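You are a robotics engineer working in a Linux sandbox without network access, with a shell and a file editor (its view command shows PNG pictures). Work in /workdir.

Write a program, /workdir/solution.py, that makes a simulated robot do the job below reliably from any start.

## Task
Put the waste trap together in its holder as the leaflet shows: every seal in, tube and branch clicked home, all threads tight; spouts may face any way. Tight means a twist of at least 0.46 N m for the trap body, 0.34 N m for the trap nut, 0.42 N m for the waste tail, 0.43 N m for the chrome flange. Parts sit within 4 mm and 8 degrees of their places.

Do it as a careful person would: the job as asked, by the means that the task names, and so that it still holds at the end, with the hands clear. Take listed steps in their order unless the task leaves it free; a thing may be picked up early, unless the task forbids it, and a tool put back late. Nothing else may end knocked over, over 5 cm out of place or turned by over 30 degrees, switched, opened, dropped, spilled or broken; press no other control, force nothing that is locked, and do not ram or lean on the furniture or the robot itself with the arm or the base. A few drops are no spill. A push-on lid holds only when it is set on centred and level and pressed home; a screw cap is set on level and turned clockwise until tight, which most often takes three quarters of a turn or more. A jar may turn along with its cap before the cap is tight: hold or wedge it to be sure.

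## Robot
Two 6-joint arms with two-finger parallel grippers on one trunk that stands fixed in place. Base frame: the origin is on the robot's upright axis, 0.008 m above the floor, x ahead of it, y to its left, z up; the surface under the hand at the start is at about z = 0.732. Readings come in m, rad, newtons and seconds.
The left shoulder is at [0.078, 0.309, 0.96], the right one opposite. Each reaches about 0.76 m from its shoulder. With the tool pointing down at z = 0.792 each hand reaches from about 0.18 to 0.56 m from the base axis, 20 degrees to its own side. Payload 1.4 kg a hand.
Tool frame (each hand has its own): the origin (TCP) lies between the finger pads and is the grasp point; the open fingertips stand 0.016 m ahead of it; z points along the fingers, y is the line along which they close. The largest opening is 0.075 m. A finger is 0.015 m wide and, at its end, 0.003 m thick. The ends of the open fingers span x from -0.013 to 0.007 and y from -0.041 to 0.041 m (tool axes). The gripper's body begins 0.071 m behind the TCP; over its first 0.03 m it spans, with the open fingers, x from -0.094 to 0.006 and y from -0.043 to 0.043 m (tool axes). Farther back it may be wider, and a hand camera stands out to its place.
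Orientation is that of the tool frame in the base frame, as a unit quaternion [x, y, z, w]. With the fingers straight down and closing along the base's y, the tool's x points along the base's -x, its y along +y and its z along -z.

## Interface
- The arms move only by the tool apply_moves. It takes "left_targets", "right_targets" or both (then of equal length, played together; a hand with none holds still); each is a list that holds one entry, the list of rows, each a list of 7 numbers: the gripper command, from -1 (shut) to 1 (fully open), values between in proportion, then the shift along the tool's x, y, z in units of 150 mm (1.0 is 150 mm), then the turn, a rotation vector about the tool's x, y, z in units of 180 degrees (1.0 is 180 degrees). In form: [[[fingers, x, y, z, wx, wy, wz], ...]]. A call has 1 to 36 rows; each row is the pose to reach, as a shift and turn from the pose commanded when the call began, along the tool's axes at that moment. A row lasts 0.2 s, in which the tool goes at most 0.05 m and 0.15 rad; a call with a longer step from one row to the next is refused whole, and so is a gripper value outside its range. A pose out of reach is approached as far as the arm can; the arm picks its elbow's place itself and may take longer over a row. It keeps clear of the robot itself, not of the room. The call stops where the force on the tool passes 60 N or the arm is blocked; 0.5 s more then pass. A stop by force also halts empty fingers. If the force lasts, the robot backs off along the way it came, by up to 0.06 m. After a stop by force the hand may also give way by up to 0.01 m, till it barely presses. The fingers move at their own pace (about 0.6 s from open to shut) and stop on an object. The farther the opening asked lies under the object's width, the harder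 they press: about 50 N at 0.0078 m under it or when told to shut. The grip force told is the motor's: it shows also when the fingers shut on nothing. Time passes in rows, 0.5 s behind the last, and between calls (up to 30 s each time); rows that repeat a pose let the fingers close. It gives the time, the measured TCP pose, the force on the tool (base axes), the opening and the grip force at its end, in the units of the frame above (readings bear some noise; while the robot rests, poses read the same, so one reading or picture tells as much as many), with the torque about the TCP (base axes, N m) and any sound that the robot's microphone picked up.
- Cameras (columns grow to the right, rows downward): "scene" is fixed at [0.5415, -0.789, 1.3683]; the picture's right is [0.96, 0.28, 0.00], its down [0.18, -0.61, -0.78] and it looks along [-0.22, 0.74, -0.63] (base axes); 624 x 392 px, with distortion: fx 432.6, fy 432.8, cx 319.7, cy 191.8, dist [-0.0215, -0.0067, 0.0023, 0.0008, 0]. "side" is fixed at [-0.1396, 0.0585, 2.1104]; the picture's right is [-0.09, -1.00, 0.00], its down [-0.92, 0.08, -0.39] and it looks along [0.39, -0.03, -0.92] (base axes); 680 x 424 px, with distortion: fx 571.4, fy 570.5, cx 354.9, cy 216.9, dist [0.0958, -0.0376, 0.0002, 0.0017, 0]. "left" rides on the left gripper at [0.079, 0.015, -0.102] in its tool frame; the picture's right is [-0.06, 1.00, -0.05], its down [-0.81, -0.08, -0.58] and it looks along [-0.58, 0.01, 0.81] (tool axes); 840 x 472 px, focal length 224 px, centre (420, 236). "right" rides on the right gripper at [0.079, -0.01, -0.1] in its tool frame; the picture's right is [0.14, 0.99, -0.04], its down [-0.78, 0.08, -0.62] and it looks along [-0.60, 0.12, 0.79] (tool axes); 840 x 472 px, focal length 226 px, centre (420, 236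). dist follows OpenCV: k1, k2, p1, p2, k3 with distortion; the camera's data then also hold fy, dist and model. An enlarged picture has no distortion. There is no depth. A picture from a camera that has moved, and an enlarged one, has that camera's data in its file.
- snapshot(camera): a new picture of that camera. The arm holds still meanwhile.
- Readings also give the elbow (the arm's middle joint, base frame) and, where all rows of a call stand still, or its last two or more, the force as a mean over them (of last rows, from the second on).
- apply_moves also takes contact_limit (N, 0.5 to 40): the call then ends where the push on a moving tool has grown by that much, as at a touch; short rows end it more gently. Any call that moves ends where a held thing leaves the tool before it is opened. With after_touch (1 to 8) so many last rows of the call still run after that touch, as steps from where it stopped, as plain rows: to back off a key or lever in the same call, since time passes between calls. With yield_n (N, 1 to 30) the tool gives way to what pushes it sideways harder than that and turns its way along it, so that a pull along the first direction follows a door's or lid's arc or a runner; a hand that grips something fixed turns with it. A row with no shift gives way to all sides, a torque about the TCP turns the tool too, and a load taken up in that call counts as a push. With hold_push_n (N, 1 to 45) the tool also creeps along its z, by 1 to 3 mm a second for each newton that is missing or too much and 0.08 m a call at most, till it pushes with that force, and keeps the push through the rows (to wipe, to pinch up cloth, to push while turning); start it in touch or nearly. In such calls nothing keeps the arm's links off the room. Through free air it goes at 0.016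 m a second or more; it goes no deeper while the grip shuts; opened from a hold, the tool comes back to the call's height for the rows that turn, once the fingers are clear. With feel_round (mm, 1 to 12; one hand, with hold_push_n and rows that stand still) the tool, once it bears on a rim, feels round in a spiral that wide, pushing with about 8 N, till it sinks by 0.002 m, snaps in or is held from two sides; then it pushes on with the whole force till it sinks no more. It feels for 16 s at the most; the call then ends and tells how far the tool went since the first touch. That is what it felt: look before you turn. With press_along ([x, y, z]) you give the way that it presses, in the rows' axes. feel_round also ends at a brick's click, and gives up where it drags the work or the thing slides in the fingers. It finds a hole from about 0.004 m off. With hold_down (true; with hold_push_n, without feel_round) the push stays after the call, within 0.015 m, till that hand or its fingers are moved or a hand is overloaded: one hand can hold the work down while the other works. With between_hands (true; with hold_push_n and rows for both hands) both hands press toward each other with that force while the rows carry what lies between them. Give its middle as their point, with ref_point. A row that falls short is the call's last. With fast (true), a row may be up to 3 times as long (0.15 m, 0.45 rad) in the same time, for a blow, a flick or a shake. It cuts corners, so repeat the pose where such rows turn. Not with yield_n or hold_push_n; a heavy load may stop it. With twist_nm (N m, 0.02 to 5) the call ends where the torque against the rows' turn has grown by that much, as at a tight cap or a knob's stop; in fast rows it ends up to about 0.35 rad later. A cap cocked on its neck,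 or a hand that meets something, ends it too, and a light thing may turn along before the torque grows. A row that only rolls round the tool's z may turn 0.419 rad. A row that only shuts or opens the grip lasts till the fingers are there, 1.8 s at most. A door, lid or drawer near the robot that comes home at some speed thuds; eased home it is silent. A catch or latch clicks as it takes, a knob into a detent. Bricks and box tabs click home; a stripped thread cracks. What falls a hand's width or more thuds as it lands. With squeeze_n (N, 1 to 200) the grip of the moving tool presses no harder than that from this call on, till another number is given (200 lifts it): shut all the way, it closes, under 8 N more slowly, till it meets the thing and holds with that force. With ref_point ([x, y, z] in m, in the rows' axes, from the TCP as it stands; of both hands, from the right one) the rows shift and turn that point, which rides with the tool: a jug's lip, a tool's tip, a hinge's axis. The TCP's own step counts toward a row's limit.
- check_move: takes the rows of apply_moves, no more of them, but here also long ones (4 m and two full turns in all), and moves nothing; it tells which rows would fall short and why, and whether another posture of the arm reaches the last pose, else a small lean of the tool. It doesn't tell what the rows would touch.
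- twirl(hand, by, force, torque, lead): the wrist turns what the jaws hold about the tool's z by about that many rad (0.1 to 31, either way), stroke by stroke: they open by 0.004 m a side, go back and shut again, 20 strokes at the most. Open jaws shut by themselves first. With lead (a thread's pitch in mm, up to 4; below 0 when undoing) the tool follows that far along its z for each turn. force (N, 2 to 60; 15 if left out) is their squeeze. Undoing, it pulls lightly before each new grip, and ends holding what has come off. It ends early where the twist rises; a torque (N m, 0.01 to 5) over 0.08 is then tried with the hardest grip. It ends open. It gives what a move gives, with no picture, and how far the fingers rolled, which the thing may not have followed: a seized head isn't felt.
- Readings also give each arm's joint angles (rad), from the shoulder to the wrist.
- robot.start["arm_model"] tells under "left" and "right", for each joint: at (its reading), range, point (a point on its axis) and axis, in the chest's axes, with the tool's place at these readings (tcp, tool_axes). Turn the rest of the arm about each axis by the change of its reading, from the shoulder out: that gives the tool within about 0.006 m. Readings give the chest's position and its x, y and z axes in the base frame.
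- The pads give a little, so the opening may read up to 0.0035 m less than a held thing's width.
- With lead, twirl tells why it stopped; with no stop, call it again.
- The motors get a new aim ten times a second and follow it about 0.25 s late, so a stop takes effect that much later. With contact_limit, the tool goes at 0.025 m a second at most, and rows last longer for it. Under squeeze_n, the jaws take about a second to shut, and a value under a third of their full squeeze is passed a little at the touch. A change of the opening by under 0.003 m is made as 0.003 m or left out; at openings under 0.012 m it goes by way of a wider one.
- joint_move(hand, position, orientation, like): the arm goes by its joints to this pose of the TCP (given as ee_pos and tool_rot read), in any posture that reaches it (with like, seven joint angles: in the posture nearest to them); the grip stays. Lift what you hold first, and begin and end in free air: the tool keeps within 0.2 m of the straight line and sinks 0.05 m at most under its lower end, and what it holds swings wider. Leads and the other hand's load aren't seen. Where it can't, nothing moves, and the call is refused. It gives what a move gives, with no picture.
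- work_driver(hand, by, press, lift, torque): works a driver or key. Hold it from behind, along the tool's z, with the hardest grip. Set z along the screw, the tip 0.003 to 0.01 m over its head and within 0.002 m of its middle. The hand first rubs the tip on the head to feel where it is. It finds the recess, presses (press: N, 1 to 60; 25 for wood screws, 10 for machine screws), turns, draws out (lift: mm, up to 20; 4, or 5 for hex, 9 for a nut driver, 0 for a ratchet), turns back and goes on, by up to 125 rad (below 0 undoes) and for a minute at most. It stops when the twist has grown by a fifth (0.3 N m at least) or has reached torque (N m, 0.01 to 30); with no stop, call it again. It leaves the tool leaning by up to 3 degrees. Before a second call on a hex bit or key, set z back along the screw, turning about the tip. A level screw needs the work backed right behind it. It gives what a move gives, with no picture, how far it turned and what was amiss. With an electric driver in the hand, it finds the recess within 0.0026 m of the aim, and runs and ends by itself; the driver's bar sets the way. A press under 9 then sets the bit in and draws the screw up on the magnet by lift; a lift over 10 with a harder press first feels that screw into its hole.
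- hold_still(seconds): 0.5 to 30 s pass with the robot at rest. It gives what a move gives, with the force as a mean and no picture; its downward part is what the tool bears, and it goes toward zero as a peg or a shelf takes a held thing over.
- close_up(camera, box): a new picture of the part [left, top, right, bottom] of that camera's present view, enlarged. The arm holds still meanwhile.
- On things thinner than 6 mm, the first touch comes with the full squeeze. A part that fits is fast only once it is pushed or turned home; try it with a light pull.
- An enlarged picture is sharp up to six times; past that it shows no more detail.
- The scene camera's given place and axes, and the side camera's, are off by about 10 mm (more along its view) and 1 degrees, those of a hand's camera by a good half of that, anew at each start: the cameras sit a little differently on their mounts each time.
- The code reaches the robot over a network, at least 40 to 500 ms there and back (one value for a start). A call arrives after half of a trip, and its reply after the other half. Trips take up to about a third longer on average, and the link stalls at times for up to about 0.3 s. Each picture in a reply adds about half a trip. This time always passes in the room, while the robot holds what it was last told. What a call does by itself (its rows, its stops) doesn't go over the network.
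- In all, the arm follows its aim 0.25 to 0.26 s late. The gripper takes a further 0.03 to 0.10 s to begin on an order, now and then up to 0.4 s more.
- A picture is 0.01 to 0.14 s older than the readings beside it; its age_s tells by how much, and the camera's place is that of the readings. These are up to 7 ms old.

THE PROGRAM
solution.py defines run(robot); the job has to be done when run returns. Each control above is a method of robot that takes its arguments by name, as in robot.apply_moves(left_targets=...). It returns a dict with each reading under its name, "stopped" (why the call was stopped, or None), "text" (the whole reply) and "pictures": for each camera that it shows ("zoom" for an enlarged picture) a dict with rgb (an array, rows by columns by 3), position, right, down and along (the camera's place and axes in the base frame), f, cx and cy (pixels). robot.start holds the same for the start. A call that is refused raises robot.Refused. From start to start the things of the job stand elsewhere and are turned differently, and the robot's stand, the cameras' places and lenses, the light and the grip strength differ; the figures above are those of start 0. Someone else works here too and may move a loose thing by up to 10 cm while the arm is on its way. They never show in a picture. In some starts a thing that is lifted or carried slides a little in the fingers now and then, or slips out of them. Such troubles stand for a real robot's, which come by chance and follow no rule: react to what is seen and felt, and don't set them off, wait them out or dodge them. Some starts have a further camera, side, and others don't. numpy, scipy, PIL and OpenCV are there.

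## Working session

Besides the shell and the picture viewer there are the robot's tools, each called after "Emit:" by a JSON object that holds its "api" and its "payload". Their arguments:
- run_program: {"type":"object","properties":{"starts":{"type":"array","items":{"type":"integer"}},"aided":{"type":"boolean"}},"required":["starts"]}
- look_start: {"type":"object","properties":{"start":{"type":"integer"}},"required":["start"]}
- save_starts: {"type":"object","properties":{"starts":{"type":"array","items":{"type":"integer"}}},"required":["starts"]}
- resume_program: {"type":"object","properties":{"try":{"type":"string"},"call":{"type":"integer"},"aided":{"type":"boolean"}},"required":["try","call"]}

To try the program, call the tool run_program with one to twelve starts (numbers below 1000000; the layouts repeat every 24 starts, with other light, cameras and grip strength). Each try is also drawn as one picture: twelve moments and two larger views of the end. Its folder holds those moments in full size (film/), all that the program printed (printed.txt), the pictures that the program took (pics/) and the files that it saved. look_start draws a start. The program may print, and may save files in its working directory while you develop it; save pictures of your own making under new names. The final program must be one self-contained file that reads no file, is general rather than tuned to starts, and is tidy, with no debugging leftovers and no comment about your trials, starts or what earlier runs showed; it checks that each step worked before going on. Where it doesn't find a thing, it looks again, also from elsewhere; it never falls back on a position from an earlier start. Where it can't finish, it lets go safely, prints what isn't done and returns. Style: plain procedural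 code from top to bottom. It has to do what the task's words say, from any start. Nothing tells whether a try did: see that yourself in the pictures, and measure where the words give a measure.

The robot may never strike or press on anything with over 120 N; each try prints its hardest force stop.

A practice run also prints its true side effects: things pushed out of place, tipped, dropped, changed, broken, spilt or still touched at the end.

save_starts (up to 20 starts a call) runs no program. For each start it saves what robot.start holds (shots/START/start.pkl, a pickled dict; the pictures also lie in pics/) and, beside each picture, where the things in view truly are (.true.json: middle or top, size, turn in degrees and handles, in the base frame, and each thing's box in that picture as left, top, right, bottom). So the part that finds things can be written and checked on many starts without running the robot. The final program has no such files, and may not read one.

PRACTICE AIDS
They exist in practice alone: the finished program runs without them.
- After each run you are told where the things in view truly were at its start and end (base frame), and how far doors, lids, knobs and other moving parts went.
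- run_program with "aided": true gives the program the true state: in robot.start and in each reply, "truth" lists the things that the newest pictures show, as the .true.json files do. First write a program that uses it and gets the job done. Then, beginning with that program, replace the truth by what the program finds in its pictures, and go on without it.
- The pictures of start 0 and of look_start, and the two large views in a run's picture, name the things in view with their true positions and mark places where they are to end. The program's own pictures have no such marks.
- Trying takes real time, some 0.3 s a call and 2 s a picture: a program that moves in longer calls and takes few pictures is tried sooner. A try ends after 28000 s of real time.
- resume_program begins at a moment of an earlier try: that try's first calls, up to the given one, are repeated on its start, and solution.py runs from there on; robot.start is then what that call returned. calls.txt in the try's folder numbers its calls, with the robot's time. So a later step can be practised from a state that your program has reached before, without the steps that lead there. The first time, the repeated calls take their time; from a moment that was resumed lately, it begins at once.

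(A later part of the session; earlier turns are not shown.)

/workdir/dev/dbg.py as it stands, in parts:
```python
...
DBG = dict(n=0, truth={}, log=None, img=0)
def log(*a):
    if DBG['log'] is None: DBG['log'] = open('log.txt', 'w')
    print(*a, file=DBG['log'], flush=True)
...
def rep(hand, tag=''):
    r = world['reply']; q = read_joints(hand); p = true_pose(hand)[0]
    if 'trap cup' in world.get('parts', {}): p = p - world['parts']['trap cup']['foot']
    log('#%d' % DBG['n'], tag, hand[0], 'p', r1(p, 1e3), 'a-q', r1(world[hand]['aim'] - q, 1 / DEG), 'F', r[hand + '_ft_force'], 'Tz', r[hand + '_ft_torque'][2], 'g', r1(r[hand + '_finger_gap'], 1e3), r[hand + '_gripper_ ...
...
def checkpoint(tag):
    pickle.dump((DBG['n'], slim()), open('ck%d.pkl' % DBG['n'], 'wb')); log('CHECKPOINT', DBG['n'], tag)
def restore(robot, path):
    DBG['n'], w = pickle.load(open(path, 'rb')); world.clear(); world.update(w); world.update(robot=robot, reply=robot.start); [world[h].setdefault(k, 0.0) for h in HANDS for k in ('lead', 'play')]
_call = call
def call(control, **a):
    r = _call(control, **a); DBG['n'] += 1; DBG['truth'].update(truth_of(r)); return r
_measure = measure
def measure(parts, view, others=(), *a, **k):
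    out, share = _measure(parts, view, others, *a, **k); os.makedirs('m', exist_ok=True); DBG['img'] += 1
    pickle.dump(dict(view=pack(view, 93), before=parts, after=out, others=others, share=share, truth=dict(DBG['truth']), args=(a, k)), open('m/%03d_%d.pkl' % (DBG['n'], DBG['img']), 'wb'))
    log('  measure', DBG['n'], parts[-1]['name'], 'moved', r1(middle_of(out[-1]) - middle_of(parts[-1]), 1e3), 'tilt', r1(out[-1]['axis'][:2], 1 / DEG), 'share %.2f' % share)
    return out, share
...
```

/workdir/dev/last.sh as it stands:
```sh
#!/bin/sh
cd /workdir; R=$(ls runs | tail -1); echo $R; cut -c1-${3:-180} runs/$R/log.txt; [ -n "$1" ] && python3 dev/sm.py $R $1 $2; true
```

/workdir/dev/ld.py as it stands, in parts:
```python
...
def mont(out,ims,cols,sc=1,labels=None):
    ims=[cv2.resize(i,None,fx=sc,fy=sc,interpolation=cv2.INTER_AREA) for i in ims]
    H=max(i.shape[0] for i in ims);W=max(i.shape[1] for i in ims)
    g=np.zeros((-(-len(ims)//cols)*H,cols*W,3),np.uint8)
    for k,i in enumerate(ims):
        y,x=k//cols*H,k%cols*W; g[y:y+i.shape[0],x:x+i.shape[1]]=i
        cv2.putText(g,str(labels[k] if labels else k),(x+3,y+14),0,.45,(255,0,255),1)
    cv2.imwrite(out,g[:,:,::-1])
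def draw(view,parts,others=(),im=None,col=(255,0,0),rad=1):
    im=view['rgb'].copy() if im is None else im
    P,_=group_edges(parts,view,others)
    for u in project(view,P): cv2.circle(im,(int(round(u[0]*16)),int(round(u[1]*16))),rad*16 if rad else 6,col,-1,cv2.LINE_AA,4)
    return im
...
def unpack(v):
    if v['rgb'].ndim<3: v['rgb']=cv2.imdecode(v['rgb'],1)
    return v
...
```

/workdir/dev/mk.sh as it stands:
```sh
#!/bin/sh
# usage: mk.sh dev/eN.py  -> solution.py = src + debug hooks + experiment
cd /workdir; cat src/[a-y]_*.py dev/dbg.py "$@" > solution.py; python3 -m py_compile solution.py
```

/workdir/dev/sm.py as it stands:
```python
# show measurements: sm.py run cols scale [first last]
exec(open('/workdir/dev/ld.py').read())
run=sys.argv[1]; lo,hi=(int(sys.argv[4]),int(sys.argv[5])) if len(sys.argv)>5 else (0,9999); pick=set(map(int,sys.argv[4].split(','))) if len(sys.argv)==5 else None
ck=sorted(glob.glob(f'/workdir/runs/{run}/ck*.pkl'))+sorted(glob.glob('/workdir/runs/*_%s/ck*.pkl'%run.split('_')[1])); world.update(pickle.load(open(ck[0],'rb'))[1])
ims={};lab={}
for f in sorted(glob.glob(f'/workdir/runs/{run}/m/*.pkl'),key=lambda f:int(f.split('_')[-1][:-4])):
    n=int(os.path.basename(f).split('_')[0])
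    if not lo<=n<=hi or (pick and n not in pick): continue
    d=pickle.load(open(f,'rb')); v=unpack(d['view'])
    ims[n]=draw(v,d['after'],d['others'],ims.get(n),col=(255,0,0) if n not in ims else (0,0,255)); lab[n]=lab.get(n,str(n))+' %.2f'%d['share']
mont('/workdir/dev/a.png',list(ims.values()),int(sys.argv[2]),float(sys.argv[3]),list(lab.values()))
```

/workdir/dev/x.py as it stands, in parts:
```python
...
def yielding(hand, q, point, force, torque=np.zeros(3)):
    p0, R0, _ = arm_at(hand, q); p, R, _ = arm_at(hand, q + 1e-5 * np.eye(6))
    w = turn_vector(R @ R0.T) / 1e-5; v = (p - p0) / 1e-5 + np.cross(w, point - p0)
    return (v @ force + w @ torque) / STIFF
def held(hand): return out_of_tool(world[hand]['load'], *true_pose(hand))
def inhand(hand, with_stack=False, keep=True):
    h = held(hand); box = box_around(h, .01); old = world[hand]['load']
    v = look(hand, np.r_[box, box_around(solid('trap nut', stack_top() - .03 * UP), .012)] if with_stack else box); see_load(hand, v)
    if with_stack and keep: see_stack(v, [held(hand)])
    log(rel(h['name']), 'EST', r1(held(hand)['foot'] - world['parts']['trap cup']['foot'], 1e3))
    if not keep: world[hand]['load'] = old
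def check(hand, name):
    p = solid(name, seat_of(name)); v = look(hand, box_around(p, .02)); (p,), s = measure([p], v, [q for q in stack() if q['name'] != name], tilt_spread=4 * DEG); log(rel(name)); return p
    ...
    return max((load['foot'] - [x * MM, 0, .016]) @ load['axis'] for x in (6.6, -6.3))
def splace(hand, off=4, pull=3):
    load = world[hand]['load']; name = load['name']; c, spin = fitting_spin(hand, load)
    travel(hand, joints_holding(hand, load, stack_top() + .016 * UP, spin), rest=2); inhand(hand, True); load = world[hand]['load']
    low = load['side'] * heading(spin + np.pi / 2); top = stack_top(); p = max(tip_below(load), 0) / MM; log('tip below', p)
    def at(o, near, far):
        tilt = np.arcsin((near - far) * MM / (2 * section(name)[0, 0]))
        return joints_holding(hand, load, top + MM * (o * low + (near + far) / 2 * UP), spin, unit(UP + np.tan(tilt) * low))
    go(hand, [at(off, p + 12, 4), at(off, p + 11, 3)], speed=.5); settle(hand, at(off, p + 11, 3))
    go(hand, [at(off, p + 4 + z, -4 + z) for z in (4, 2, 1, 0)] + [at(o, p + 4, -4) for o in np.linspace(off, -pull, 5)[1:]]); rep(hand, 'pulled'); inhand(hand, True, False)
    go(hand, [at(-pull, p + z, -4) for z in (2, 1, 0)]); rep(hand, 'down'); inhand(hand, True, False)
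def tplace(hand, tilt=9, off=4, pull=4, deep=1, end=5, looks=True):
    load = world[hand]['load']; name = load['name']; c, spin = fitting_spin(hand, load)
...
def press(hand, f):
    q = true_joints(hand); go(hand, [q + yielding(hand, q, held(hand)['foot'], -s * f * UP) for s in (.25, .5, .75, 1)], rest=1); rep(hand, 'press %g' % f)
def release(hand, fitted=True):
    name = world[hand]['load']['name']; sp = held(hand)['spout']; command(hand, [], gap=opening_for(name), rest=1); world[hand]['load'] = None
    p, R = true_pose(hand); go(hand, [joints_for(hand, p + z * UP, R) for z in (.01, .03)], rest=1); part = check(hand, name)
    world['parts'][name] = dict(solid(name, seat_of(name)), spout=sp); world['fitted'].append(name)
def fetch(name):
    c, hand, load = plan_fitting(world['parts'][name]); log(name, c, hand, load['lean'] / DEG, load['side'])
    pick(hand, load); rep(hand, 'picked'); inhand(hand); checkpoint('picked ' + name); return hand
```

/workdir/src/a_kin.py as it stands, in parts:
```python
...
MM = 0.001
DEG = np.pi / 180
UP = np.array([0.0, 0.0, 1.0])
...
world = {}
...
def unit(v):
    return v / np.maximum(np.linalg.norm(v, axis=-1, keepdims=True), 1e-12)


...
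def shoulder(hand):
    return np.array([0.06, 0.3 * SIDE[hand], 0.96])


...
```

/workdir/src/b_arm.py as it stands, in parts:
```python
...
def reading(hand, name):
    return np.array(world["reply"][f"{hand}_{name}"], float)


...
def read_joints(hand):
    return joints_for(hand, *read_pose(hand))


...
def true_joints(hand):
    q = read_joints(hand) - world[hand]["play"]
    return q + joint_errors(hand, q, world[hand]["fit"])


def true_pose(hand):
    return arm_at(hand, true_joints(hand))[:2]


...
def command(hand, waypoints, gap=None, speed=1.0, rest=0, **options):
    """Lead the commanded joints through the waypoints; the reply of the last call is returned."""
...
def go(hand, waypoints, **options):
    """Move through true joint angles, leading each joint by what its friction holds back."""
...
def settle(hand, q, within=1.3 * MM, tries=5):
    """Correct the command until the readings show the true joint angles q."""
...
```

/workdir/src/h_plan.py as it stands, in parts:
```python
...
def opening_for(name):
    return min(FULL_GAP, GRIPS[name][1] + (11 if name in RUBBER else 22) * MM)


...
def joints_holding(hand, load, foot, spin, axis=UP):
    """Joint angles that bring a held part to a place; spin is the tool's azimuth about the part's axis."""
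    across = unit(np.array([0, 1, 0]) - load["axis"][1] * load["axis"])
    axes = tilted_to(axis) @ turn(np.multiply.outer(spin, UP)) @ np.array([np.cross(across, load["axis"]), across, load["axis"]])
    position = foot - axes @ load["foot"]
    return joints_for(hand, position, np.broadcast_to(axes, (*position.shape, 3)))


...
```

```bash
cd /workdir && dev/last.sh 4 0.42
```

```text
021_start0
black cup seal 0.16812262884925583 right 14.999999999999998 -1
  measure 65 black cup seal moved [-1.0, 1.6, -3.0] tilt [0.5, -0.8] share 0.85
  settle 1 [-2.3, 2.2, 3.2] [-1.0, 0.3, -0.1]
#69 picked r p [-134.3, 151.2, 70.2] a-q [0.0, -0.4, -1.8, 1.3, -0.1, 0.0] F [0.9, -0.3, 0.1] Tz 0.04 g 3.0 49.7  
  measure 70 black cup seal moved [-0.5, 1.8, 0.4] tilt [0.4, -0.9] share 0.87
black cup seal TRUE [-105.0, 144.0, 54.0] yaw -94.0 tilt 0 EST [-107.4, 148.6, 54.7]
CHECKPOINT 70 picked black cup seal
  measure 72 black cup seal moved [0.1, 0.0, -0.1] tilt [-0.0, -0.2] share 0.82
  measure 72 trap cup moved [-0.5, 1.4, -2.9] tilt [0.3, -0.3] share 0.52
black cup seal TRUE [1.0, -5.0, 69.0] yaw -135.0 tilt 0 EST [1.1, -4.5, 69.9]
tip below 1.7500649670958355
  settle 2 [0.3, 1.5, 2.6] [0.2, 1.2, -0.4]
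#76 pulled r p [-16.1, 18.3, 74.9] a-q [0.5, -0.2, 0.7, -0.5, -0.2, 0.7] F [0.5, 0.8, -0.6] Tz 0.04 g 3.0 49.9  
  measure 77 black cup seal moved [-0.1, -0.1, 0.1] tilt [6.2, -9.0] share 0.80
black cup seal TRUE [1.0, 1.0, 48.0] yaw -134.0 tilt 10 EST [0.7, 1.5, 54.8]
#78 down r p [-18.1, 19.9, 70.8] a-q [0.4, 0.1, 0.7, -0.6, -0.7, 0.5] F [0.8, 0.3, 3.7] Tz 0.03 g 3.0 50.2  
  measure 79 black cup seal moved [0.0, -0.0, -0.1] tilt [3.9, -5.1] share 0.70
black cup seal TRUE [0.0, 1.0, 48.0] yaw -134.0 tilt 6 EST [-0.4, 1.9, 52.3]
  measure 82 black cup seal moved [1.7, -3.2, 6.0] tilt [-2.8, 1.2] share 0.27
black cup seal TRUE [-2.0, 2.0, 52.0] yaw -133.0 tilt 4
CHECKPOINT 82 seal placed
trap body 0.07810426485094962 right 14.999999999999998 0
  measure 84 trap body moved [-2.9, 4.3, 14.4] tilt [0.5, -0.9] share 0.07
  settle 5 [1.3, -1.3, 0.9] [-0.0, -0.3, -1.0]
#92 picked r p [-18.0, -83.8, 135.0] a-q [0.1, -1.1, -0.3, 0.2, 0.0, -0.0] F [0.0, 0.3, -0.7] Tz -0.03 g 0.0 38.9  
  measure 93 trap body moved [5.8, -2.9, 0.5] tilt [-0.1, -1.2] share 0.07
trap body TRUE [-88.5, -64.2, 5.0] yaw 1.0 tilt 0 EST [-10.6, -85.9, 66.3]
CHECKPOINT 93 picked trap body
  measure 95 trap body moved [4.9, -2.1, -7.4] tilt [-0.0, -1.3] share 0.07
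  measure 95 black cup seal moved [0.6, 0.9, -16.3] tilt [0.1, -0.1] share 0.17
trap body TRUE [-88.5, -64.2, 5.0] yaw 1.0 tilt 0 EST [1.6, -1.3, 78.8]
  settle 5 [-1.5, -1.2, -8.0] [0.2, 0.3, -0.6]
#102 phase r p [-26.6, -10.4, 124.7] a-q [-0.1, 1.1, -0.2, 0.1, 0.0, -0.2] F [-0.8, -0.3, 0.2] Tz -0.01 g 0.0 38.5  
  measure 103 trap body moved [-2.8, -3.1, 3.6] tilt [-6.7, -6.2] share 0.07
trap body TRUE [-88.5, -64.2, 5.0] yaw 1.0 tilt 0 EST [-7.6, -6.1, 54.8]
#104 phase r p [-17.7, -4.8, 122.8] a-q [0.0, 0.7, -0.2, 0.1, -0.0, -0.1] F [-1.9, 0.0, 0.2] Tz 0.0 g 0.0 38.5  
  measure 105 trap body moved [1.9, 2.0, -0.4] tilt [-6.9, -4.9] share 0.06
trap body TRUE [-88.5, -64.2, 5.0] yaw 1.0 tilt 0 EST [6.0, 3.9, 48.8]
#106 phase r p [-12.9, -0.9, 119.7] a-q [-0.0, 1.2, -1.2, 0.8, -0.1, 0.1] F [-2.1, -1.7, -0.3] Tz -0.02 g 0.0 38.4  
  measure 107 trap body moved [1.3, -4.6, -5.3] tilt [-0.5, 0.9] share 0.09
trap body TRUE [-88.5, -64.2, 5.0] yaw 1.0 tilt 0 EST [1.2, -6.0, 38.3]
CHECKPOINT 107 body on
#108 press 6 r p [-25.5, -9.0, 100.5] a-q [-0.1, 1.0, 0.5, 0.2, 0.2, 0.0] F [0.1, -0.4, 0.6] Tz 0.0 g 0.0 38.8  
  measure 109 trap body moved [6.6, -4.4, -2.3] tilt [1.4, 3.6] share 0.12
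trap body TRUE [-88.5, -64.2, 5.0] yaw 1.0 tilt 0 EST [-9.9, -16.9, 21.6]
```

View /workdir/dev/a.png

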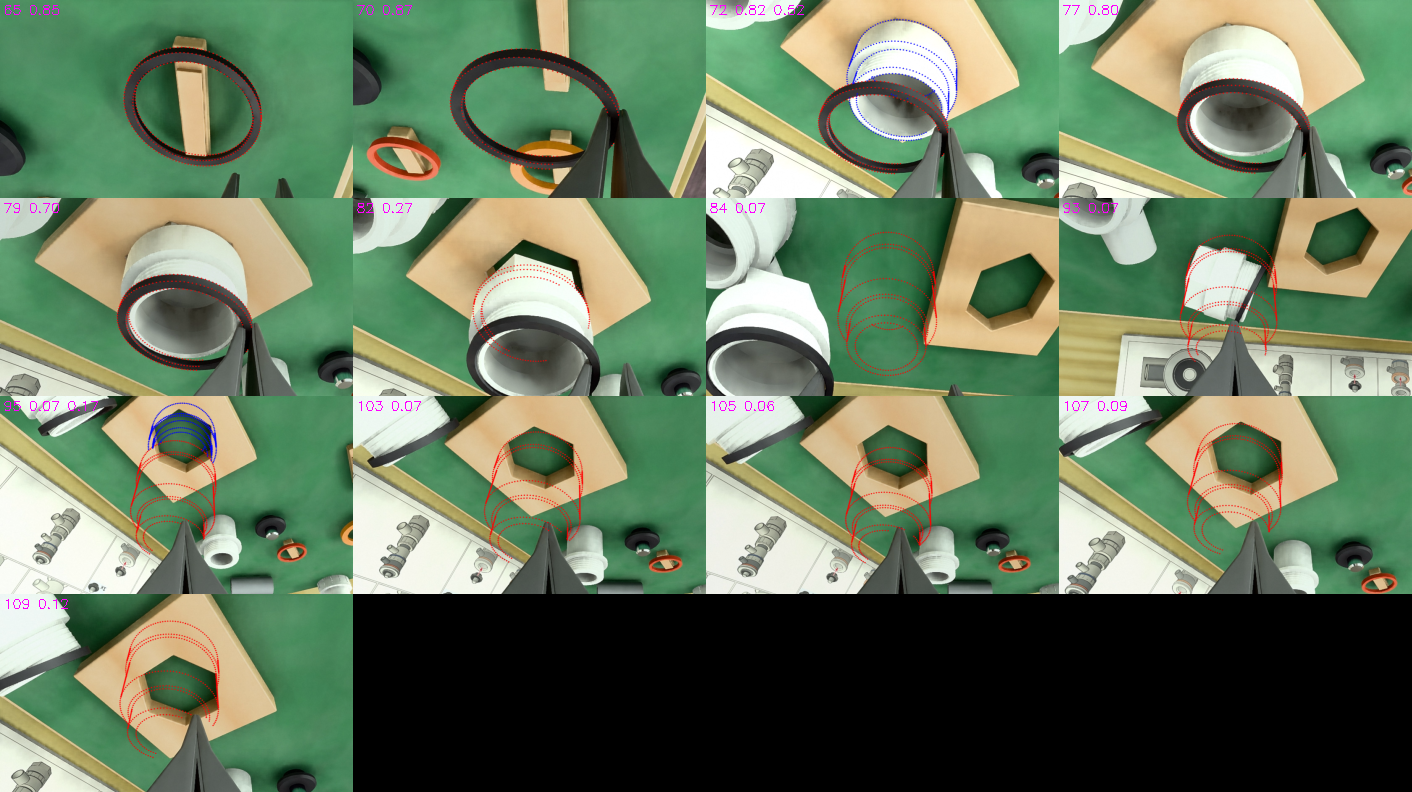

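```bash
cd /workdir && python3 - <<'EOF'
s=open('dev/x.py').read()
s=s.replace('''    go(hand, [at(-pull, p + z, -4) for z in (2, 1, 0)]); rep(hand, 'down'); inhand(hand, True, False)
''','')
s=s.replace("def splace(hand, off=4, pull=3)","def splace(hand, off=4, pull=2)").replace("p + 4","p + 3")
s=s.replace("part = check(hand, name)\n","part = check(hand, name); assert DBG['truth'][name]['tilt'] < 12\n")
open('dev/x.py','w').write(s)
EOF
cat > dev/e6.py <<'EOF'
def run(robot):
    restore(robot, '/workdir/runs/021_start0/ck70.pkl'); hand = 'right'
    splace(hand); release(hand); checkpoint('seal placed')
    hand = fetch('trap body'); spin = tplace(hand); world['spin'] = spin; checkpoint('body on')
    press(hand, 6); inhand(hand, True, False)
EOF
dev/mk.sh dev/x.py dev/e6.py
```

```text
(no output)
```

Emit:
{"api": "resume_program", "payload": {"try": "021_start0", "call": 70, "aided": true}}

```text
start 0: the program ran to its end; ended at 179 s after 30 calls; force stops 0; side effects: st body is still touched; picture: runs/022_start0/film.png
truly, at the start (base frame, m): black cup seal middle [0.354, 0.116, 0.753], turned -95.0 degrees; red pipe seal middle [0.469, 0.196, 0.753], turned -106.0 degrees; yellow slip ring middle [0.292, -0.231, 0.753], turned -83.0 degrees; blue washer middle [0.368, -0.338, 0.753], turned 91.0 degrees; overflow collar middle [0.471, -0.38, 0.753], turned -71.0 degrees; orange sink seal middle [0.379, 0.215, 0.754], turned -108.0 degrees; basin stopper middle [0.462, 0.126, 0.757], turned 157.0 degrees; trap body middle [0.453, -0.124, 0.775], turned -47.0 degrees; dip tube middle [0.563, 0.231, 0.759], turned -1.0 degrees; trap nut middle [0.309, -0.168, 0.755], turned -14.0 degrees; hose branch middle [0.526, 0.086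, 0.771], turned -9.0 degrees; waste tail middle [0.463, 0.345, 0.764], turned -130.0 degrees; chrome flange middle [0.352, -0.079, 0.757], turned 10.0 degrees; trap cup middle [0.459, -0.029, 0.769], turned -101.0 degrees; green work board middle [0.417, -0.021, 0.745], turned -101.0 degrees; numbered head middle [0.643, 0.528, 0.841], turned -101.0 degrees
truly, at the end (base frame, m): black cup seal middle [0.459, -0.029, 0.787], turned -138.0 degrees; red pipe seal middle [0.469, 0.196, 0.753], turned -106.0 degrees; yellow slip ring middle [0.292, -0.231, 0.753], turned -83.0 degrees; blue washer middle [0.368, -0.338, 0.753], turned 91.0 degrees; overflow collar middle [0.471, -0.38, 0.753], turned -71.0 degrees; orange sink seal middle [0.379, 0.215, 0.754], turned -108.0 degrees; basin stopper middle [0.462, 0.126, 0.757], turned 157.0 degrees; trap body middle [0.47, -0.029, 0.822], turned 1.0 degrees; dip tube middle [0.563, 0.231, 0.759], turned 50.0 degrees; trap nut middle [0.309, -0.168, 0.755], turned -14.0 degrees; hose branch middle [0.526, 0.086, 0.771], turned -9.0 degrees; waste tail middle [0.463, 0.345, 0.764], turned -130.0 degrees; chrome flange middle [0.352, -0.079, 0.757], turned 10.0 degrees; trap cup middle [0.459, -0.029, 0.769], turned -101.0 degrees; green work board middle [0.417, -0.021, 0.745], turned -101.0 degrees; leaflet middle [0.711, -0.079, 0.865], turned -100.0 degrees
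```

```bash
cd /workdir && dev/last.sh 4 0.42
```

```text
022_start0
  measure 72 black cup seal moved [0.0, 0.0, -0.1] tilt [-0.3, -0.0] share 0.80
  measure 72 trap cup moved [-1.1, 1.2, -3.0] tilt [0.3, -0.3] share 0.63
black cup seal TRUE [3.0, -4.0, 69.0] yaw -135.0 tilt 1 EST [3.5, -3.9, 70.7]
tip below 1.758560030374075
  settle 1 [-0.1, 1.5, 2.7] [-0.5, 0.1, 1.0]
#75 pulled r p [-16.1, 19.1, 73.7] a-q [0.4, -0.1, 0.6, -0.2, -0.3, 0.4] F [0.0, 0.4, 0.2] Tz 0.0 g 3.0 50.1  
  measure 76 black cup seal moved [-0.1, -0.0, 0.1] tilt [5.6, -8.4] share 0.75
black cup seal TRUE [1.0, 1.0, 47.0] yaw -134.0 tilt 9 EST [0.9, 2.0, 54.1]
  measure 79 black cup seal moved [1.1, -0.3, -2.5] tilt [-1.2, 2.6] share 0.43
black cup seal TRUE [1.0, 1.0, 47.0] yaw -134.0 tilt 9
CHECKPOINT 79 seal placed
trap body 0.07786745788339373 right 14.999999999999998 0
  measure 81 trap body moved [0.1, 1.1, -2.1] tilt [0.2, -0.2] share 0.67
  settle 1 [-1.8, 0.1, 1.3] [0.9, 0.0, -0.8]
#85 picked r p [-15.6, -89.0, 115.2] a-q [0.1, -1.3, -0.8, 0.4, 0.0, 0.2] F [0.3, -1.4, -0.6] Tz 0.02 g 40.0 49.9  
  measure 86 trap body moved [-0.8, 0.6, 0.3] tilt [1.0, -0.2] share 0.74
trap body TRUE [-16.8, -88.6, 44.0] yaw -47.0 tilt 1 EST [-15.5, -88.8, 46.4]
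CHECKPOINT 86 picked trap body
  measure 88 trap body moved [-0.1, -0.1, 0.1] tilt [0.4, 0.0] share 0.70
  measure 88 black cup seal moved [0.1, 0.1, 1.6] tilt [-0.1, -0.4] share 0.54
trap body TRUE [-3.5, -1.2, 67.0] yaw 1.0 tilt 0 EST [-2.9, -1.4, 66.3]
  settle 3 [-3.5, -1.8, -9.9] [0.8, 0.6, 0.2]
#93 phase r p [-15.8, -9.1, 117.6] a-q [-0.1, 0.4, 0.7, -1.1, -0.0, 0.0] F [-0.2, 0.4, 1.8] Tz 0.0 g 39.7 50.3  
  measure 94 trap body moved [0.0, 0.0, -0.1] tilt [-6.8, -4.9] share 0.69
trap body TRUE [-11.5, -7.2, 44.0] yaw 1.0 tilt 8 EST [-7.0, -2.4, 49.7]
#95 phase r p [-12.7, -6.6, 116.7] a-q [-0.0, 1.2, -0.8, -1.0, -0.1, 0.0] F [-1.1, -0.1, -0.2] Tz 0.02 g 39.7 50.2  
  measure 96 trap body moved [0.0, 0.0, -0.1] tilt [-6.4, -4.5] share 0.70
trap body TRUE [-8.5, -5.2, 44.0] yaw 1.0 tilt 8 EST [-4.3, -0.3, 48.7]
#97 phase r p [-1.1, -0.2, 115.7] a-q [0.0, 0.7, 0.3, -0.6, -0.3, 0.1] F [-2.6, -2.3, 0.2] Tz -0.02 g 39.7 49.7  
  measure 98 trap body moved [0.0, 0.0, -0.1] tilt [0.1, 0.0] share 0.75
trap body TRUE [-0.5, -0.2, 48.0] yaw 1.0 tilt 0 EST [-0.5, 0.6, 46.9]
CHECKPOINT 98 body on
#99 press 6 r p [-2.1, -0.2, 112.5] a-q [-0.0, 2.6, 1.3, 1.5, -0.0, -0.0] F [0.6, -1.0, 6.2] Tz -0.02 g 39.7 50.0  
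  measure 100 trap body moved [-0.0, 0.0, -0.1] tilt [0.4, 0.1] share 0.74
trap body TRUE [-0.5, -0.2, 46.0] yaw 1.0 tilt 0 EST [-1.8, 0.5, 43.7]
```

View /workdir/dev/a.png

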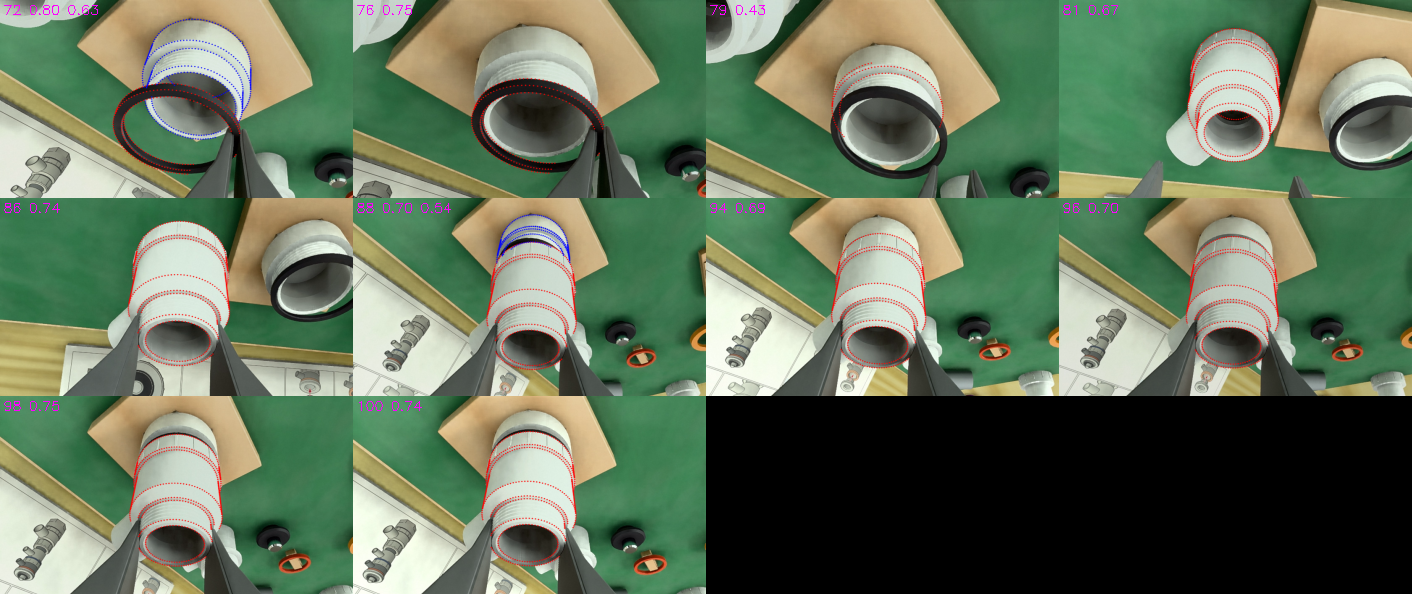

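```bash
cd /workdir && cat >> dev/x.py <<'EOF'
def twist(hand, centre):
    return float((reading(hand, 'ft_torque') + np.cross(true_pose(hand)[0] - centre, reading(hand, 'ft_force')))[2])
def sounds():
    return [l for l in world['reply']['text'].split('\n') if not l.startswith(('left', 'right', 'chest', 'time_s'))]
def tscrew(hand, spin, limit=.9, step=20, f=5, strokes=8, fine=2):
    load = world[hand]['load']; name = load['name']; foot = held(hand)['foot']; mid = np.arctan2(*(foot - shoulder(hand))[1::-1]); done = False
    for k in range(strokes):
        def at(s, f):
            q = joints_holding(hand, load, foot, s); return q + yielding(hand, q, foot, -f * UP)
        out = []; t = 0
        while spin > mid - 50 * DEG or (t > .3 and spin > mid - 75 * DEG):
            d = (step if t < .25 else fine) * DEG
            r = go(hand, [at(spin - d * s, f) for s in np.linspace(0, 1, 7 if t < .25 else 3)[1:]], **(dict(twist_nm=.25) if t < .25 else {})); spin -= d; t = twist(hand, foot)
            if r['stopped']: log(r['stopped']); R = true_pose(hand)[1]; spin = np.arctan2(-R[0, 1], R[1, 1])
            out.append('%d:%.2f' % (DBG['truth'].get(name, {}).get('yaw', 0) * 0 + np.arctan2(-true_pose(hand)[1][0, 1], true_pose(hand)[1][1, 1]) / DEG, t) + ''.join(sounds()))
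            if t > limit: done = True; break
        log(' '.join(out)); rep(hand, 'stroke'); foot = np.r_[foot[:2], held(hand)['foot'][2] + f * .2 * MM]
        go(hand, [true_joints(hand)]); inhand(hand, True, False)
        if done or t > .3: break
        go(hand, [at(spin, 0)] * 2 + [at(s, 0) for s in np.linspace(spin, mid + 50 * DEG, 16)], gap=opening_for(name)); spin = mid + 50 * DEG; settle(hand, at(spin, 0))
        command(hand, [], gap=0, rest=1)
EOF
cat > dev/e6.py <<'EOF'
def run(robot):
    restore(robot, '/workdir/runs/022_start0/ck98.pkl'); hand = 'right'
    tscrew(hand, world['spin'], limit=3); release(hand); checkpoint('body screwed')
EOF
dev/mk.sh dev/x.py dev/e6.py
```

```text
(no output)
```

Emit:
{"api": "resume_program", "payload": {"try": "022_start0", "call": 98, "aided": true}}

```text
start 0: the program ran to its end; ended at 348 s after 96 calls; force stops 0; side effects: none; picture: runs/023_start0/film.png
truly, at the start (base frame, m): black cup seal middle [0.354, 0.116, 0.753], turned -95.0 degrees; red pipe seal middle [0.469, 0.196, 0.753], turned -106.0 degrees; yellow slip ring middle [0.292, -0.231, 0.753], turned -83.0 degrees; blue washer middle [0.368, -0.338, 0.753], turned 91.0 degrees; overflow collar middle [0.471, -0.38, 0.753], turned -71.0 degrees; orange sink seal middle [0.379, 0.215, 0.754], turned -108.0 degrees; basin stopper middle [0.462, 0.126, 0.757], turned 157.0 degrees; trap body middle [0.453, -0.124, 0.775], turned -47.0 degrees; dip tube middle [0.563, 0.231, 0.759], turned -1.0 degrees; trap nut middle [0.309, -0.168, 0.755], turned -14.0 degrees; hose branch middle [0.526, 0.086, 0.771], turned -9.0 degrees; waste tail middle [0.463, 0.345, 0.764], turned -130.0 degrees; chrome flange middle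 [0.352, -0.079, 0.757], turned 10.0 degrees; trap cup middle [0.459, -0.029, 0.769], turned -101.0 degrees; green work board middle [0.417, -0.021, 0.745], turned -101.0 degrees; numbered head middle [0.643, 0.528, 0.841], turned -101.0 degrees
truly, at the end (base frame, m): black cup seal middle [0.459, -0.03, 0.781], turned -141.0 degrees; red pipe seal middle [0.469, 0.196, 0.753], turned -106.0 degrees; yellow slip ring middle [0.291, -0.231, 0.753], turned -83.0 degrees; blue washer middle [0.368, -0.338, 0.753], turned 91.0 degrees; overflow collar middle [0.47, -0.38, 0.753], turned -71.0 degrees; orange sink seal middle [0.379, 0.215, 0.754], turned -108.0 degrees; basin stopper middle [0.462, 0.126, 0.757], turned 157.0 degrees; trap body middle [0.448, -0.032, 0.815], turned -167.0 degrees; dip tube middle [0.563, 0.231, 0.759], turned 50.0 degrees; trap nut middle [0.309, -0.168, 0.755], turned -14.0 degrees; hose branch middle [0.526, 0.086, 0.771], turned -9.0 degrees; waste tail middle [0.463, 0.345, 0.764], turned -130.0 degrees; chrome flange middle [0.352, -0.079, 0.757], turned 10.0 degrees; trap cup middle [0.459, -0.03, 0.769], turned -101.0 degrees; green work board middle [0.417, -0.021, 0.745], turned -101.0 degrees; leaflet middle [0.711, -0.079, 0.865], turned -100.0 degrees
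```

```bash
cd /workdir && dev/last.sh 4 0.42 600 | grep -v measure
```

```text
023_start0
16:0.04 -3:0.04 -23:0.04
#101 stroke r p [0.3, -1.2, 112.8] a-q [0.1, 2.0, 0.6, 0.6, -0.3, 0.7] F [-0.2, 0.0, 4.6] Tz 0.04 g 39.7 50.2  
trap body TRUE [0.1, -0.1, 46.0] yaw -59.0 tilt 0 EST [1.0, -0.6, 44.4]
  settle 1 [-1.7, 1.9, 0.3] [-0.4, 0.2, 0.5]
64:0.10 44:0.09 24:0.06 4:0.09 -15:0.09 -35:0.10
#112 stroke r p [0.2, -0.9, 112.4] a-q [0.1, 2.2, 0.4, 0.6, -0.2, 0.9] F [-0.9, -1.8, 2.7] Tz 0.1 g 39.4 50.2  
trap body TRUE [-0.5, -0.2, 44.0] yaw -176.0 tilt 1 EST [-0.0, 0.2, 43.8]
  settle 1 [-1.0, 2.7, 0.8] [-0.3, 0.2, -0.7]
64:0.09 44:0.10 24:0.07 4:0.05 -15:0.10 -35:0.06
#123 stroke r p [-0.3, -0.3, 111.4] a-q [0.1, 2.1, 0.4, 0.7, -0.5, 0.9] F [-0.4, -2.0, 4.5] Tz 0.06 g 39.4 49.9  
trap body TRUE [-0.0, -0.3, 44.0] yaw 64.0 tilt 1 EST [0.1, 0.2, 42.8]
  settle 5 [-2.3, 1.7, -0.6] [-0.2, 0.5, -2.1]
64:0.07 44:0.07 24:0.07 4:0.04 -15:0.07 -35:0.07
#138 stroke r p [1.3, -1.5, 110.6] a-q [0.2, 2.0, 0.7, 0.7, -0.2, 1.2] F [-1.1, -2.6, 2.9] Tz 0.08 g 38.9 49.4  
trap body TRUE [0.1, 0.2, 43.0] yaw -53.0 tilt 0 EST [0.3, 0.6, 42.2]
  settle 1 [-0.4, 1.5, 0.1] [-0.3, 0.2, 0.4]
64:0.05 44:0.15 24:0.08 4:0.08 -15:0.09 -35:0.04
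#149 stroke r p [0.3, -1.3, 110.2] a-q [0.1, 2.1, 0.6, 0.5, -0.2, 1.0] F [-1.7, -1.7, 4.0] Tz 0.04 g 38.6 50.2  
trap body TRUE [-0.6, -0.2, 42.0] yaw -171.0 tilt 1 EST [0.2, -0.3, 41.5]
  settle 1 [-0.7, 1.7, 0.2] [-1.2, 0.2, -0.2]
65:0.09 44:0.07 24:0.12 4:0.05 -15:0.09 -35:0.08
#160 stroke r p [0.3, -1.1, 110.1] a-q [0.2, 2.1, 0.6, 0.5, -0.5, 1.0] F [-0.4, -0.6, 4.7] Tz 0.08 g 38.9 49.9  
trap body TRUE [0.1, 0.2, 41.0] yaw 70.0 tilt 0 EST [-0.5, 1.3, 40.8]
  settle 1 [-2.1, 0.6, 0.3] [0.4, -0.1, 0.3]
64:0.11 44:0.09 24:0.09 4:0.04 -15:0.10 -35:0.09
#171 stroke r p [-0.4, -1.2, 109.7] a-q [0.1, 2.2, 0.4, 0.6, -0.4, 1.1] F [-1.5, -1.3, 4.7] Tz 0.09 g 38.9 49.5  
trap body TRUE [-0.4, -0.2, 41.0] yaw -50.0 tilt 0 EST [0.9, -1.3, 39.7]
  settle 1 [-1.2, 0.8, 1.3] [-0.8, -0.1, 0.4]
64:0.08 44:0.11 24:0.14 4:0.04 -15:0.07 -35:0.09
#182 stroke r p [-0.6, -1.3, 109.5] a-q [0.1, 2.8, -0.7, 1.4, -0.4, 1.0] F [-1.0, -0.8, 5.2] Tz 0.09 g 38.9 49.6  
trap body TRUE [-0.7, 0.2, 39.0] yaw -169.0 tilt 1 EST [-0.2, 0.5, 39.3]
  settle 5 [-0.9, 1.4, 1.4] [0.2, -0.6, -2.4]
trap body TRUE [0.2, 0.6, 40.0] yaw -167.0 tilt 0
CHECKPOINT 194 body screwed
```

```bash
cd /workdir && cat > dev/e6.py <<'EOF'
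def run(robot):
    restore(robot, '/workdir/runs/022_start0/ck98.pkl'); hand = 'right'; DBG['n'] = 184; world[hand]['aim'] = read_joints(hand)
    R = true_pose(hand)[1]; tscrew(hand, np.arctan2(-R[0, 1], R[1, 1]), limit=3); release(hand); checkpoint('body screwed')
    log(DBG['truth']['trap cup'], DBG['truth']['trap body'], DBG['truth']['black cup seal'])
EOF
dev/mk.sh dev/x.py dev/e6.py
```

```text
(no output)
```

Emit:
{"api": "resume_program", "payload": {"try": "023_start0", "call": 184, "aided": true}}

```text
start 0: the program did not end by itself; ended at 9936 s after 8834 calls; force stops 0; side effects: st body is still touched; picture: runs/024_start0/film.png
truly, at the start (base frame, m): black cup seal middle [0.354, 0.116, 0.753], turned -95.0 degrees; red pipe seal middle [0.469, 0.196, 0.753], turned -106.0 degrees; yellow slip ring middle [0.292, -0.231, 0.753], turned -83.0 degrees; blue washer middle [0.368, -0.338, 0.753], turned 91.0 degrees; overflow collar middle [0.471, -0.38, 0.753], turned -71.0 degrees; orange sink seal middle [0.379, 0.215, 0.754], turned -108.0 degrees; basin stopper middle [0.462, 0.126, 0.757], turned 157.0 degrees; trap body middle [0.453, -0.124, 0.775], turned -47.0 degrees; dip tube middle [0.563, 0.231, 0.759], turned -1.0 degrees; trap nut middle [0.309, -0.168, 0.755], turned -14.0 degrees; hose branch middle [0.526, 0.086, 0.771], turned -9.0 degrees; waste tail middle [0.463, 0.345, 0.764], turned -130.0 degrees; chrome flange middle [0.352, -0.079, 0.757], turned 10.0 degrees; trap cup middle [0.459, -0.029, 0.769], turned -101.0 degrees; green work board middle [0.417, -0.021, 0.745], turned -101.0 degrees; numbered head middle [0.643, 0.528, 0.841], turned -101.0 degrees
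truly, at the end (base frame, m): black cup seal middle [0.457, -0.026, 0.781], turned -161.0 degrees; red pipe seal middle [0.471, 0.199, 0.753], turned -107.0 degrees; yellow slip ring middle [0.285, -0.225, 0.753], turned -84.0 degrees; blue washer middle [0.36, -0.334, 0.753], turned 89.0 degrees; overflow collar middle [0.462, -0.378, 0.753], turned -72.0 degrees; orange sink seal middle [0.381, 0.219, 0.754], turned -109.0 degrees; basin stopper middle [0.463, 0.129, 0.757], turned 156.0 degrees; trap body middle [0.447, -0.021, 0.815], turned 151.0 degrees; dip tube middle [0.566, 0.232, 0.759], turned 49.0 degrees; trap nut middle [0.304, -0.162, 0.755], turned -15.0 degrees; hose branch middle [0.526, 0.088, 0.771], turned -10.0 degrees; waste tail middle [0.468, 0.348, 0.764], turned -131.0 degrees; chrome flange middle [0.349, -0.074, 0.757], turned 9.0 degrees; trap cup middle [0.457, -0.026, 0.769], turned -104.0 degrees; green work board middle [0.415, -0.018, 0.745], turned -102.0 degrees; leaflet middle [0.711, -0.079, 0.865], turned -100.0 degrees
```

```bash
cd /workdir && dev/last.sh 2 0.8 900 | grep -v measure
```

```text
024_start0

#184 stroke r p [0.1, -1.1, 110.6] a-q [0.0, 0.0, 0.0, 0.0, 0.0, 0.0] F [0.2, 0.5, 2.0] Tz 0.0 g 38.9 49.9  
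trap body TRUE [-0.7, 0.2, 39.0] yaw -169.0 tilt 1 EST [0.6, -0.7, 39.0]
  settle 2 [-1.8, -0.2, -0.5] [0.3, -0.5, 0.8]
#236 stroke r p [23.2, -10.1, 114.7] a-q [0.0, 0.0, 0.0, 0.0, 0.0, 0.0] F [0.8, -0.2, 0.6] Tz 0.0 g 0.0 38.9  stopped in row 2 (right hand): the held thing left the tool; the commanded pose is now the
trap body TRUE [0.7, -0.3, 40.0] yaw 158.0 tilt 0 EST [28.5, -10.3, 43.9]
  settle 5 [-6.8, 1.5, -1.1] [-3.1, -0.7, -0.5]
```

```bash
cd /workdir; sed -n 5,9p runs/024_start0/log.txt | cut -c1-900; sed -n 13,16p runs/024_start0/log.txt | cut -c1-300; wc -l runs/024_start0/log.txt; tail -3 runs/024_start0/printed.txt; python3 - <<'EOF'
s=open('/workdir/dev/dbg.py').read().replace("r = _call(control, **a); DBG['n'] += 1;","DBG['calls'] = DBG.get('calls', 0) + 1; assert DBG['calls'] < DBG.get('max', 400)\n    r = _call(control, **a); DBG['n'] += 1;"); open('/workdir/dev/dbg.py','w').write(s)
EOF
```

```text
  settle 2 [-1.8, -0.2, -0.5] [0.3, -0.5, 0.8]
stopped in row 2 (right hand): the held thing left the tool; the commanded pose is now the measured one
65:0.32 64:0.42 62:0.49 61:0.52 60:0.63 58:0.76 57:0.88 56:1.05 55:1.20 54:1.33 53:1.42 52:1.67 51:1.75 49:1.93 48:1.99 45:1.80 43:1.71 40:1.68 37:1.56 35:1.59 30:0.92 28:1.03 27:1.16 25:1.25 24:1.33 22:1.36 20:1.41 19:1.57 18:1.65 16:1.76 14:1.75 11:1.50 5:0.81 2:0.83 1:0.84 0:1.02 -1:1.13 -2:1.28 -4:1.35 -6:1.30 -14:0.44 -15:0.45 -18:0.47 -18:0.62 -20:0.79 -27:0.00stopped in row 2 (right hand): the held thing left the tool; the commanded pose is now the measured one
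#236 stroke r p [23.2, -10.1, 114.7] a-q [0.0, 0.0, 0.0, 0.0, 0.0, 0.0] F [0.8, -0.2, 0.6] Tz 0.0 g 0.0 38.9  stopped in row 2 (right hand): the held thing left the tool; the commanded pose is now the
  measure 238 trap body moved [-0.4, 0.0, -2.3] tilt [-3.5, 0.3] share 0.20
stopped in row 3 (right hand): the torque grew by the amount asked; the commanded pose is now the measured one
stopped in row 3 (right hand): the torque grew by the amount asked; the commanded pose is now the measured one
stopped in row 3 (right hand): the torque grew by the amount asked; the commanded pose is now the measured one
stopped in row 3 (right hand): the torque grew by the amount asked; the commanded pose is now the measured one
8783 runs/024_start0/log.txt
```

```bash
cd /workdir && cat > dev/t10.py <<'EOF'
exec(open('/workdir/dev/ld.py').read())
world.update(pickle.load(open('runs/022_start0/ck79.pkl','rb'))[1]); ims=[]
L=lambda n:[pickle.load(open(f,'rb')) for f in sorted(glob.glob(f'runs/022_start0/m/{n:03d}_*'))]
cup=L(72)[1]['after'][0]; ring0=L(76)[0]['after'][0]
for n in (76,79):
    v=unpack(L(n)[0]['view']); (r,),s=measure([ring0],v,[],5*MM,5*MM,5*DEG); (c,),s2=measure([cup],v,[r],5*MM,5*MM,1*DEG)
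    top=c['foot']+.052*c['axis']; ahead=unit((top-v['place'])*[1,1,0]); B=np.transpose([ahead,np.cross(UP,ahead),UP])
    print(n,s,s2,(r['foot']-top)@B*1e3,r['axis']@B/DEG,c['axis']@B/DEG); ims.append(draw(v,[c],[r],draw(v,[r],[c],rad=0),col=(0,0,255),rad=0)[60:460,200:660])
d=[pickle.load(open(f,'rb')) for f in sorted(glob.glob('runs/021_start0/m/093*')+glob.glob('runs/023_start0/m/194*'))]
ims.append(unpack(d[0]['view'])['rgb'][50:450,200:660]); ims.append(unpack(d[1]['view'])['rgb'][50:450,200:660])
mont('dev/a.png',ims,4,.95)
EOF
python3 dev/t10.py; python3 -c "
import json
for t in json.load(open('/workdir/shots/0/pics/000_side.true.json'))['things']: print(t['name'],t['size'],t['foot_top_z'])"
```

```text
76 0.7535385517357361 0.6765348135864017 [1.985 0.495 1.827] [ -0.329 -10.035  56.409] [-0.353 -0.46  57.293]
79 0.755881873613358 0.6416288614573444 [1.802 0.497 1.135] [-0.213 -9.787 56.453] [ 0.08  -0.577 57.293]
black cup seal [0.059, 0.059, 0.004] [0.751, 0.755]
red pipe seal [0.04, 0.04, 0.005] [0.751, 0.756]
yellow slip ring [0.04, 0.04, 0.004] [0.751, 0.755]
blue washer [0.051, 0.051, 0.004] [0.751, 0.755]
overflow collar [0.07, 0.051, 0.02] [0.743, 0.763]
orange sink seal [0.054, 0.054, 0.006] [0.751, 0.757]
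basin stopper [0.038, 0.038, 0.028] [0.743, 0.77]
trap body [0.082, 0.059, 0.065] [0.743, 0.808]
dip tube [0.032, 0.032, 0.07] [0.743, 0.775]
trap nut [0.051, 0.051, 0.024] [0.743, 0.767]
hose branch [0.074, 0.051, 0.056] [0.743, 0.799]
waste tail [0.051, 0.051, 0.042] [0.743, 0.785]
chrome flange [0.058, 0.058, 0.028] [0.743, 0.771]
trap cup [0.059, 0.059, 0.052] [0.743, 0.795]
green work board [0.76, 0.345, 0.027] [0.732, 0.759]
numbered head [0.047, 0.047, 0.042] [0.82, 0.862]
```

View /workdir/dev/a.png

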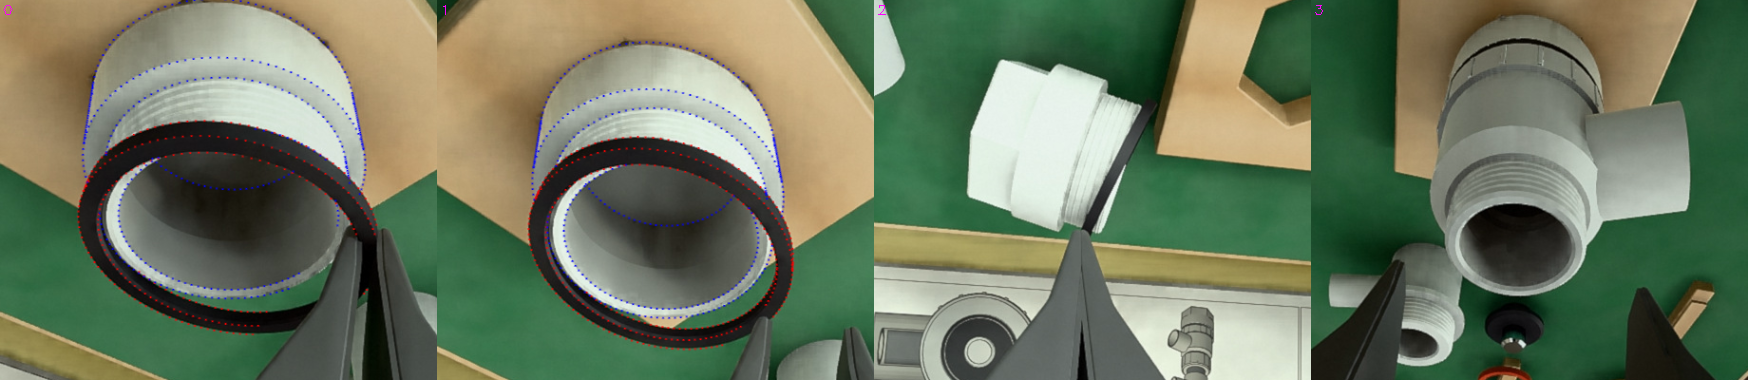

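```bash
cd /workdir && for r in 018 021 022 023; do echo $r; (cd runs/${r}_start0; stat -c '%y %n' m/* | cut -c12-19,36- | awk '{split($2,a,"[/_]"); n=a[2]+0; cmd="sed -n "n"p calls.txt"; cmd|getline l; close(cmd); split(l,b," "); printf "%s #%d %ss | ", $1,n,b[2]}'; echo; stat -c '%y' film.png | cut -c12-19); done; tail -2 runs/024_start0/calls.txt; du -sh runs/024_start0; df -h . | tail -1
```

```text
018
07:52:47 #65 166.3s | 07:52:51 #69 169.8s | 07:52:56 #72 172.8s | 07:53:02 #74 175.5s | 07:53:02 #74 175.5s | 07:53:09 #78 179.4s | 07:53:14 #80 181.0s | 07:53:18 #83 183.6s | 07:53:21 #85 186.8s | 07:53:27 #91 193.6s | 07:53:31 #93 196.7s | 07:53:31 #93 196.7s | 07:53:39 #98 201.3s | 07:53:44 #100 202.8s | 07:53:50 #102 204.6s | 07:53:56 #104 206.5s | 
00:00:00
021
08:09:55 #65 137.1s | 08:10:01 #70 143.2s | 08:10:06 #72 146.0s | 08:10:06 #72 146.0s | 08:10:15 #77 152.5s | 08:10:20 #79 154.1s | 08:10:27 #82 156.7s | 08:10:35 #84 159.9s | 08:10:45 #93 171.0s | 08:10:48 #95 174.2s | 08:10:48 #95 174.2s | 08:10:55 #103 183.8s | 08:10:56 #105 185.4s | 08:10:58 #107 187.1s | 08:10:59 #109 189.1s | 
00:00:00
022
08:11:52 #72 145.9s | 08:11:52 #72 145.9s | 08:12:01 #76 151.2s | 08:12:04 #79 153.8s | 08:12:07 #81 157.1s | 08:12:13 #86 163.7s | 08:12:18 #88 166.8s | 08:12:18 #88 166.8s | 08:12:27 #94 173.9s | 08:12:32 #96 175.4s | 08:12:39 #98 177.2s | 08:12:46 #100 179.1s | 
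00:00:00
023
08:15:00 #103 183.4s | 08:15:53 #114 202.8s | 08:16:44 #125 223.6s | 08:17:43 #140 249.3s | 08:18:38 #151 270.2s | 08:19:27 #162 290.4s | 08:20:21 #173 311.2s | 08:21:15 #184 332.1s | 08:21:31 #194 348.1s | 
00:00:00
9017 9934.4 s apply_moves
9018 9935.5 s apply_moves
8.3M	runs/024_start0
/dev/vda        252G  2.5G   79G   3% /
```

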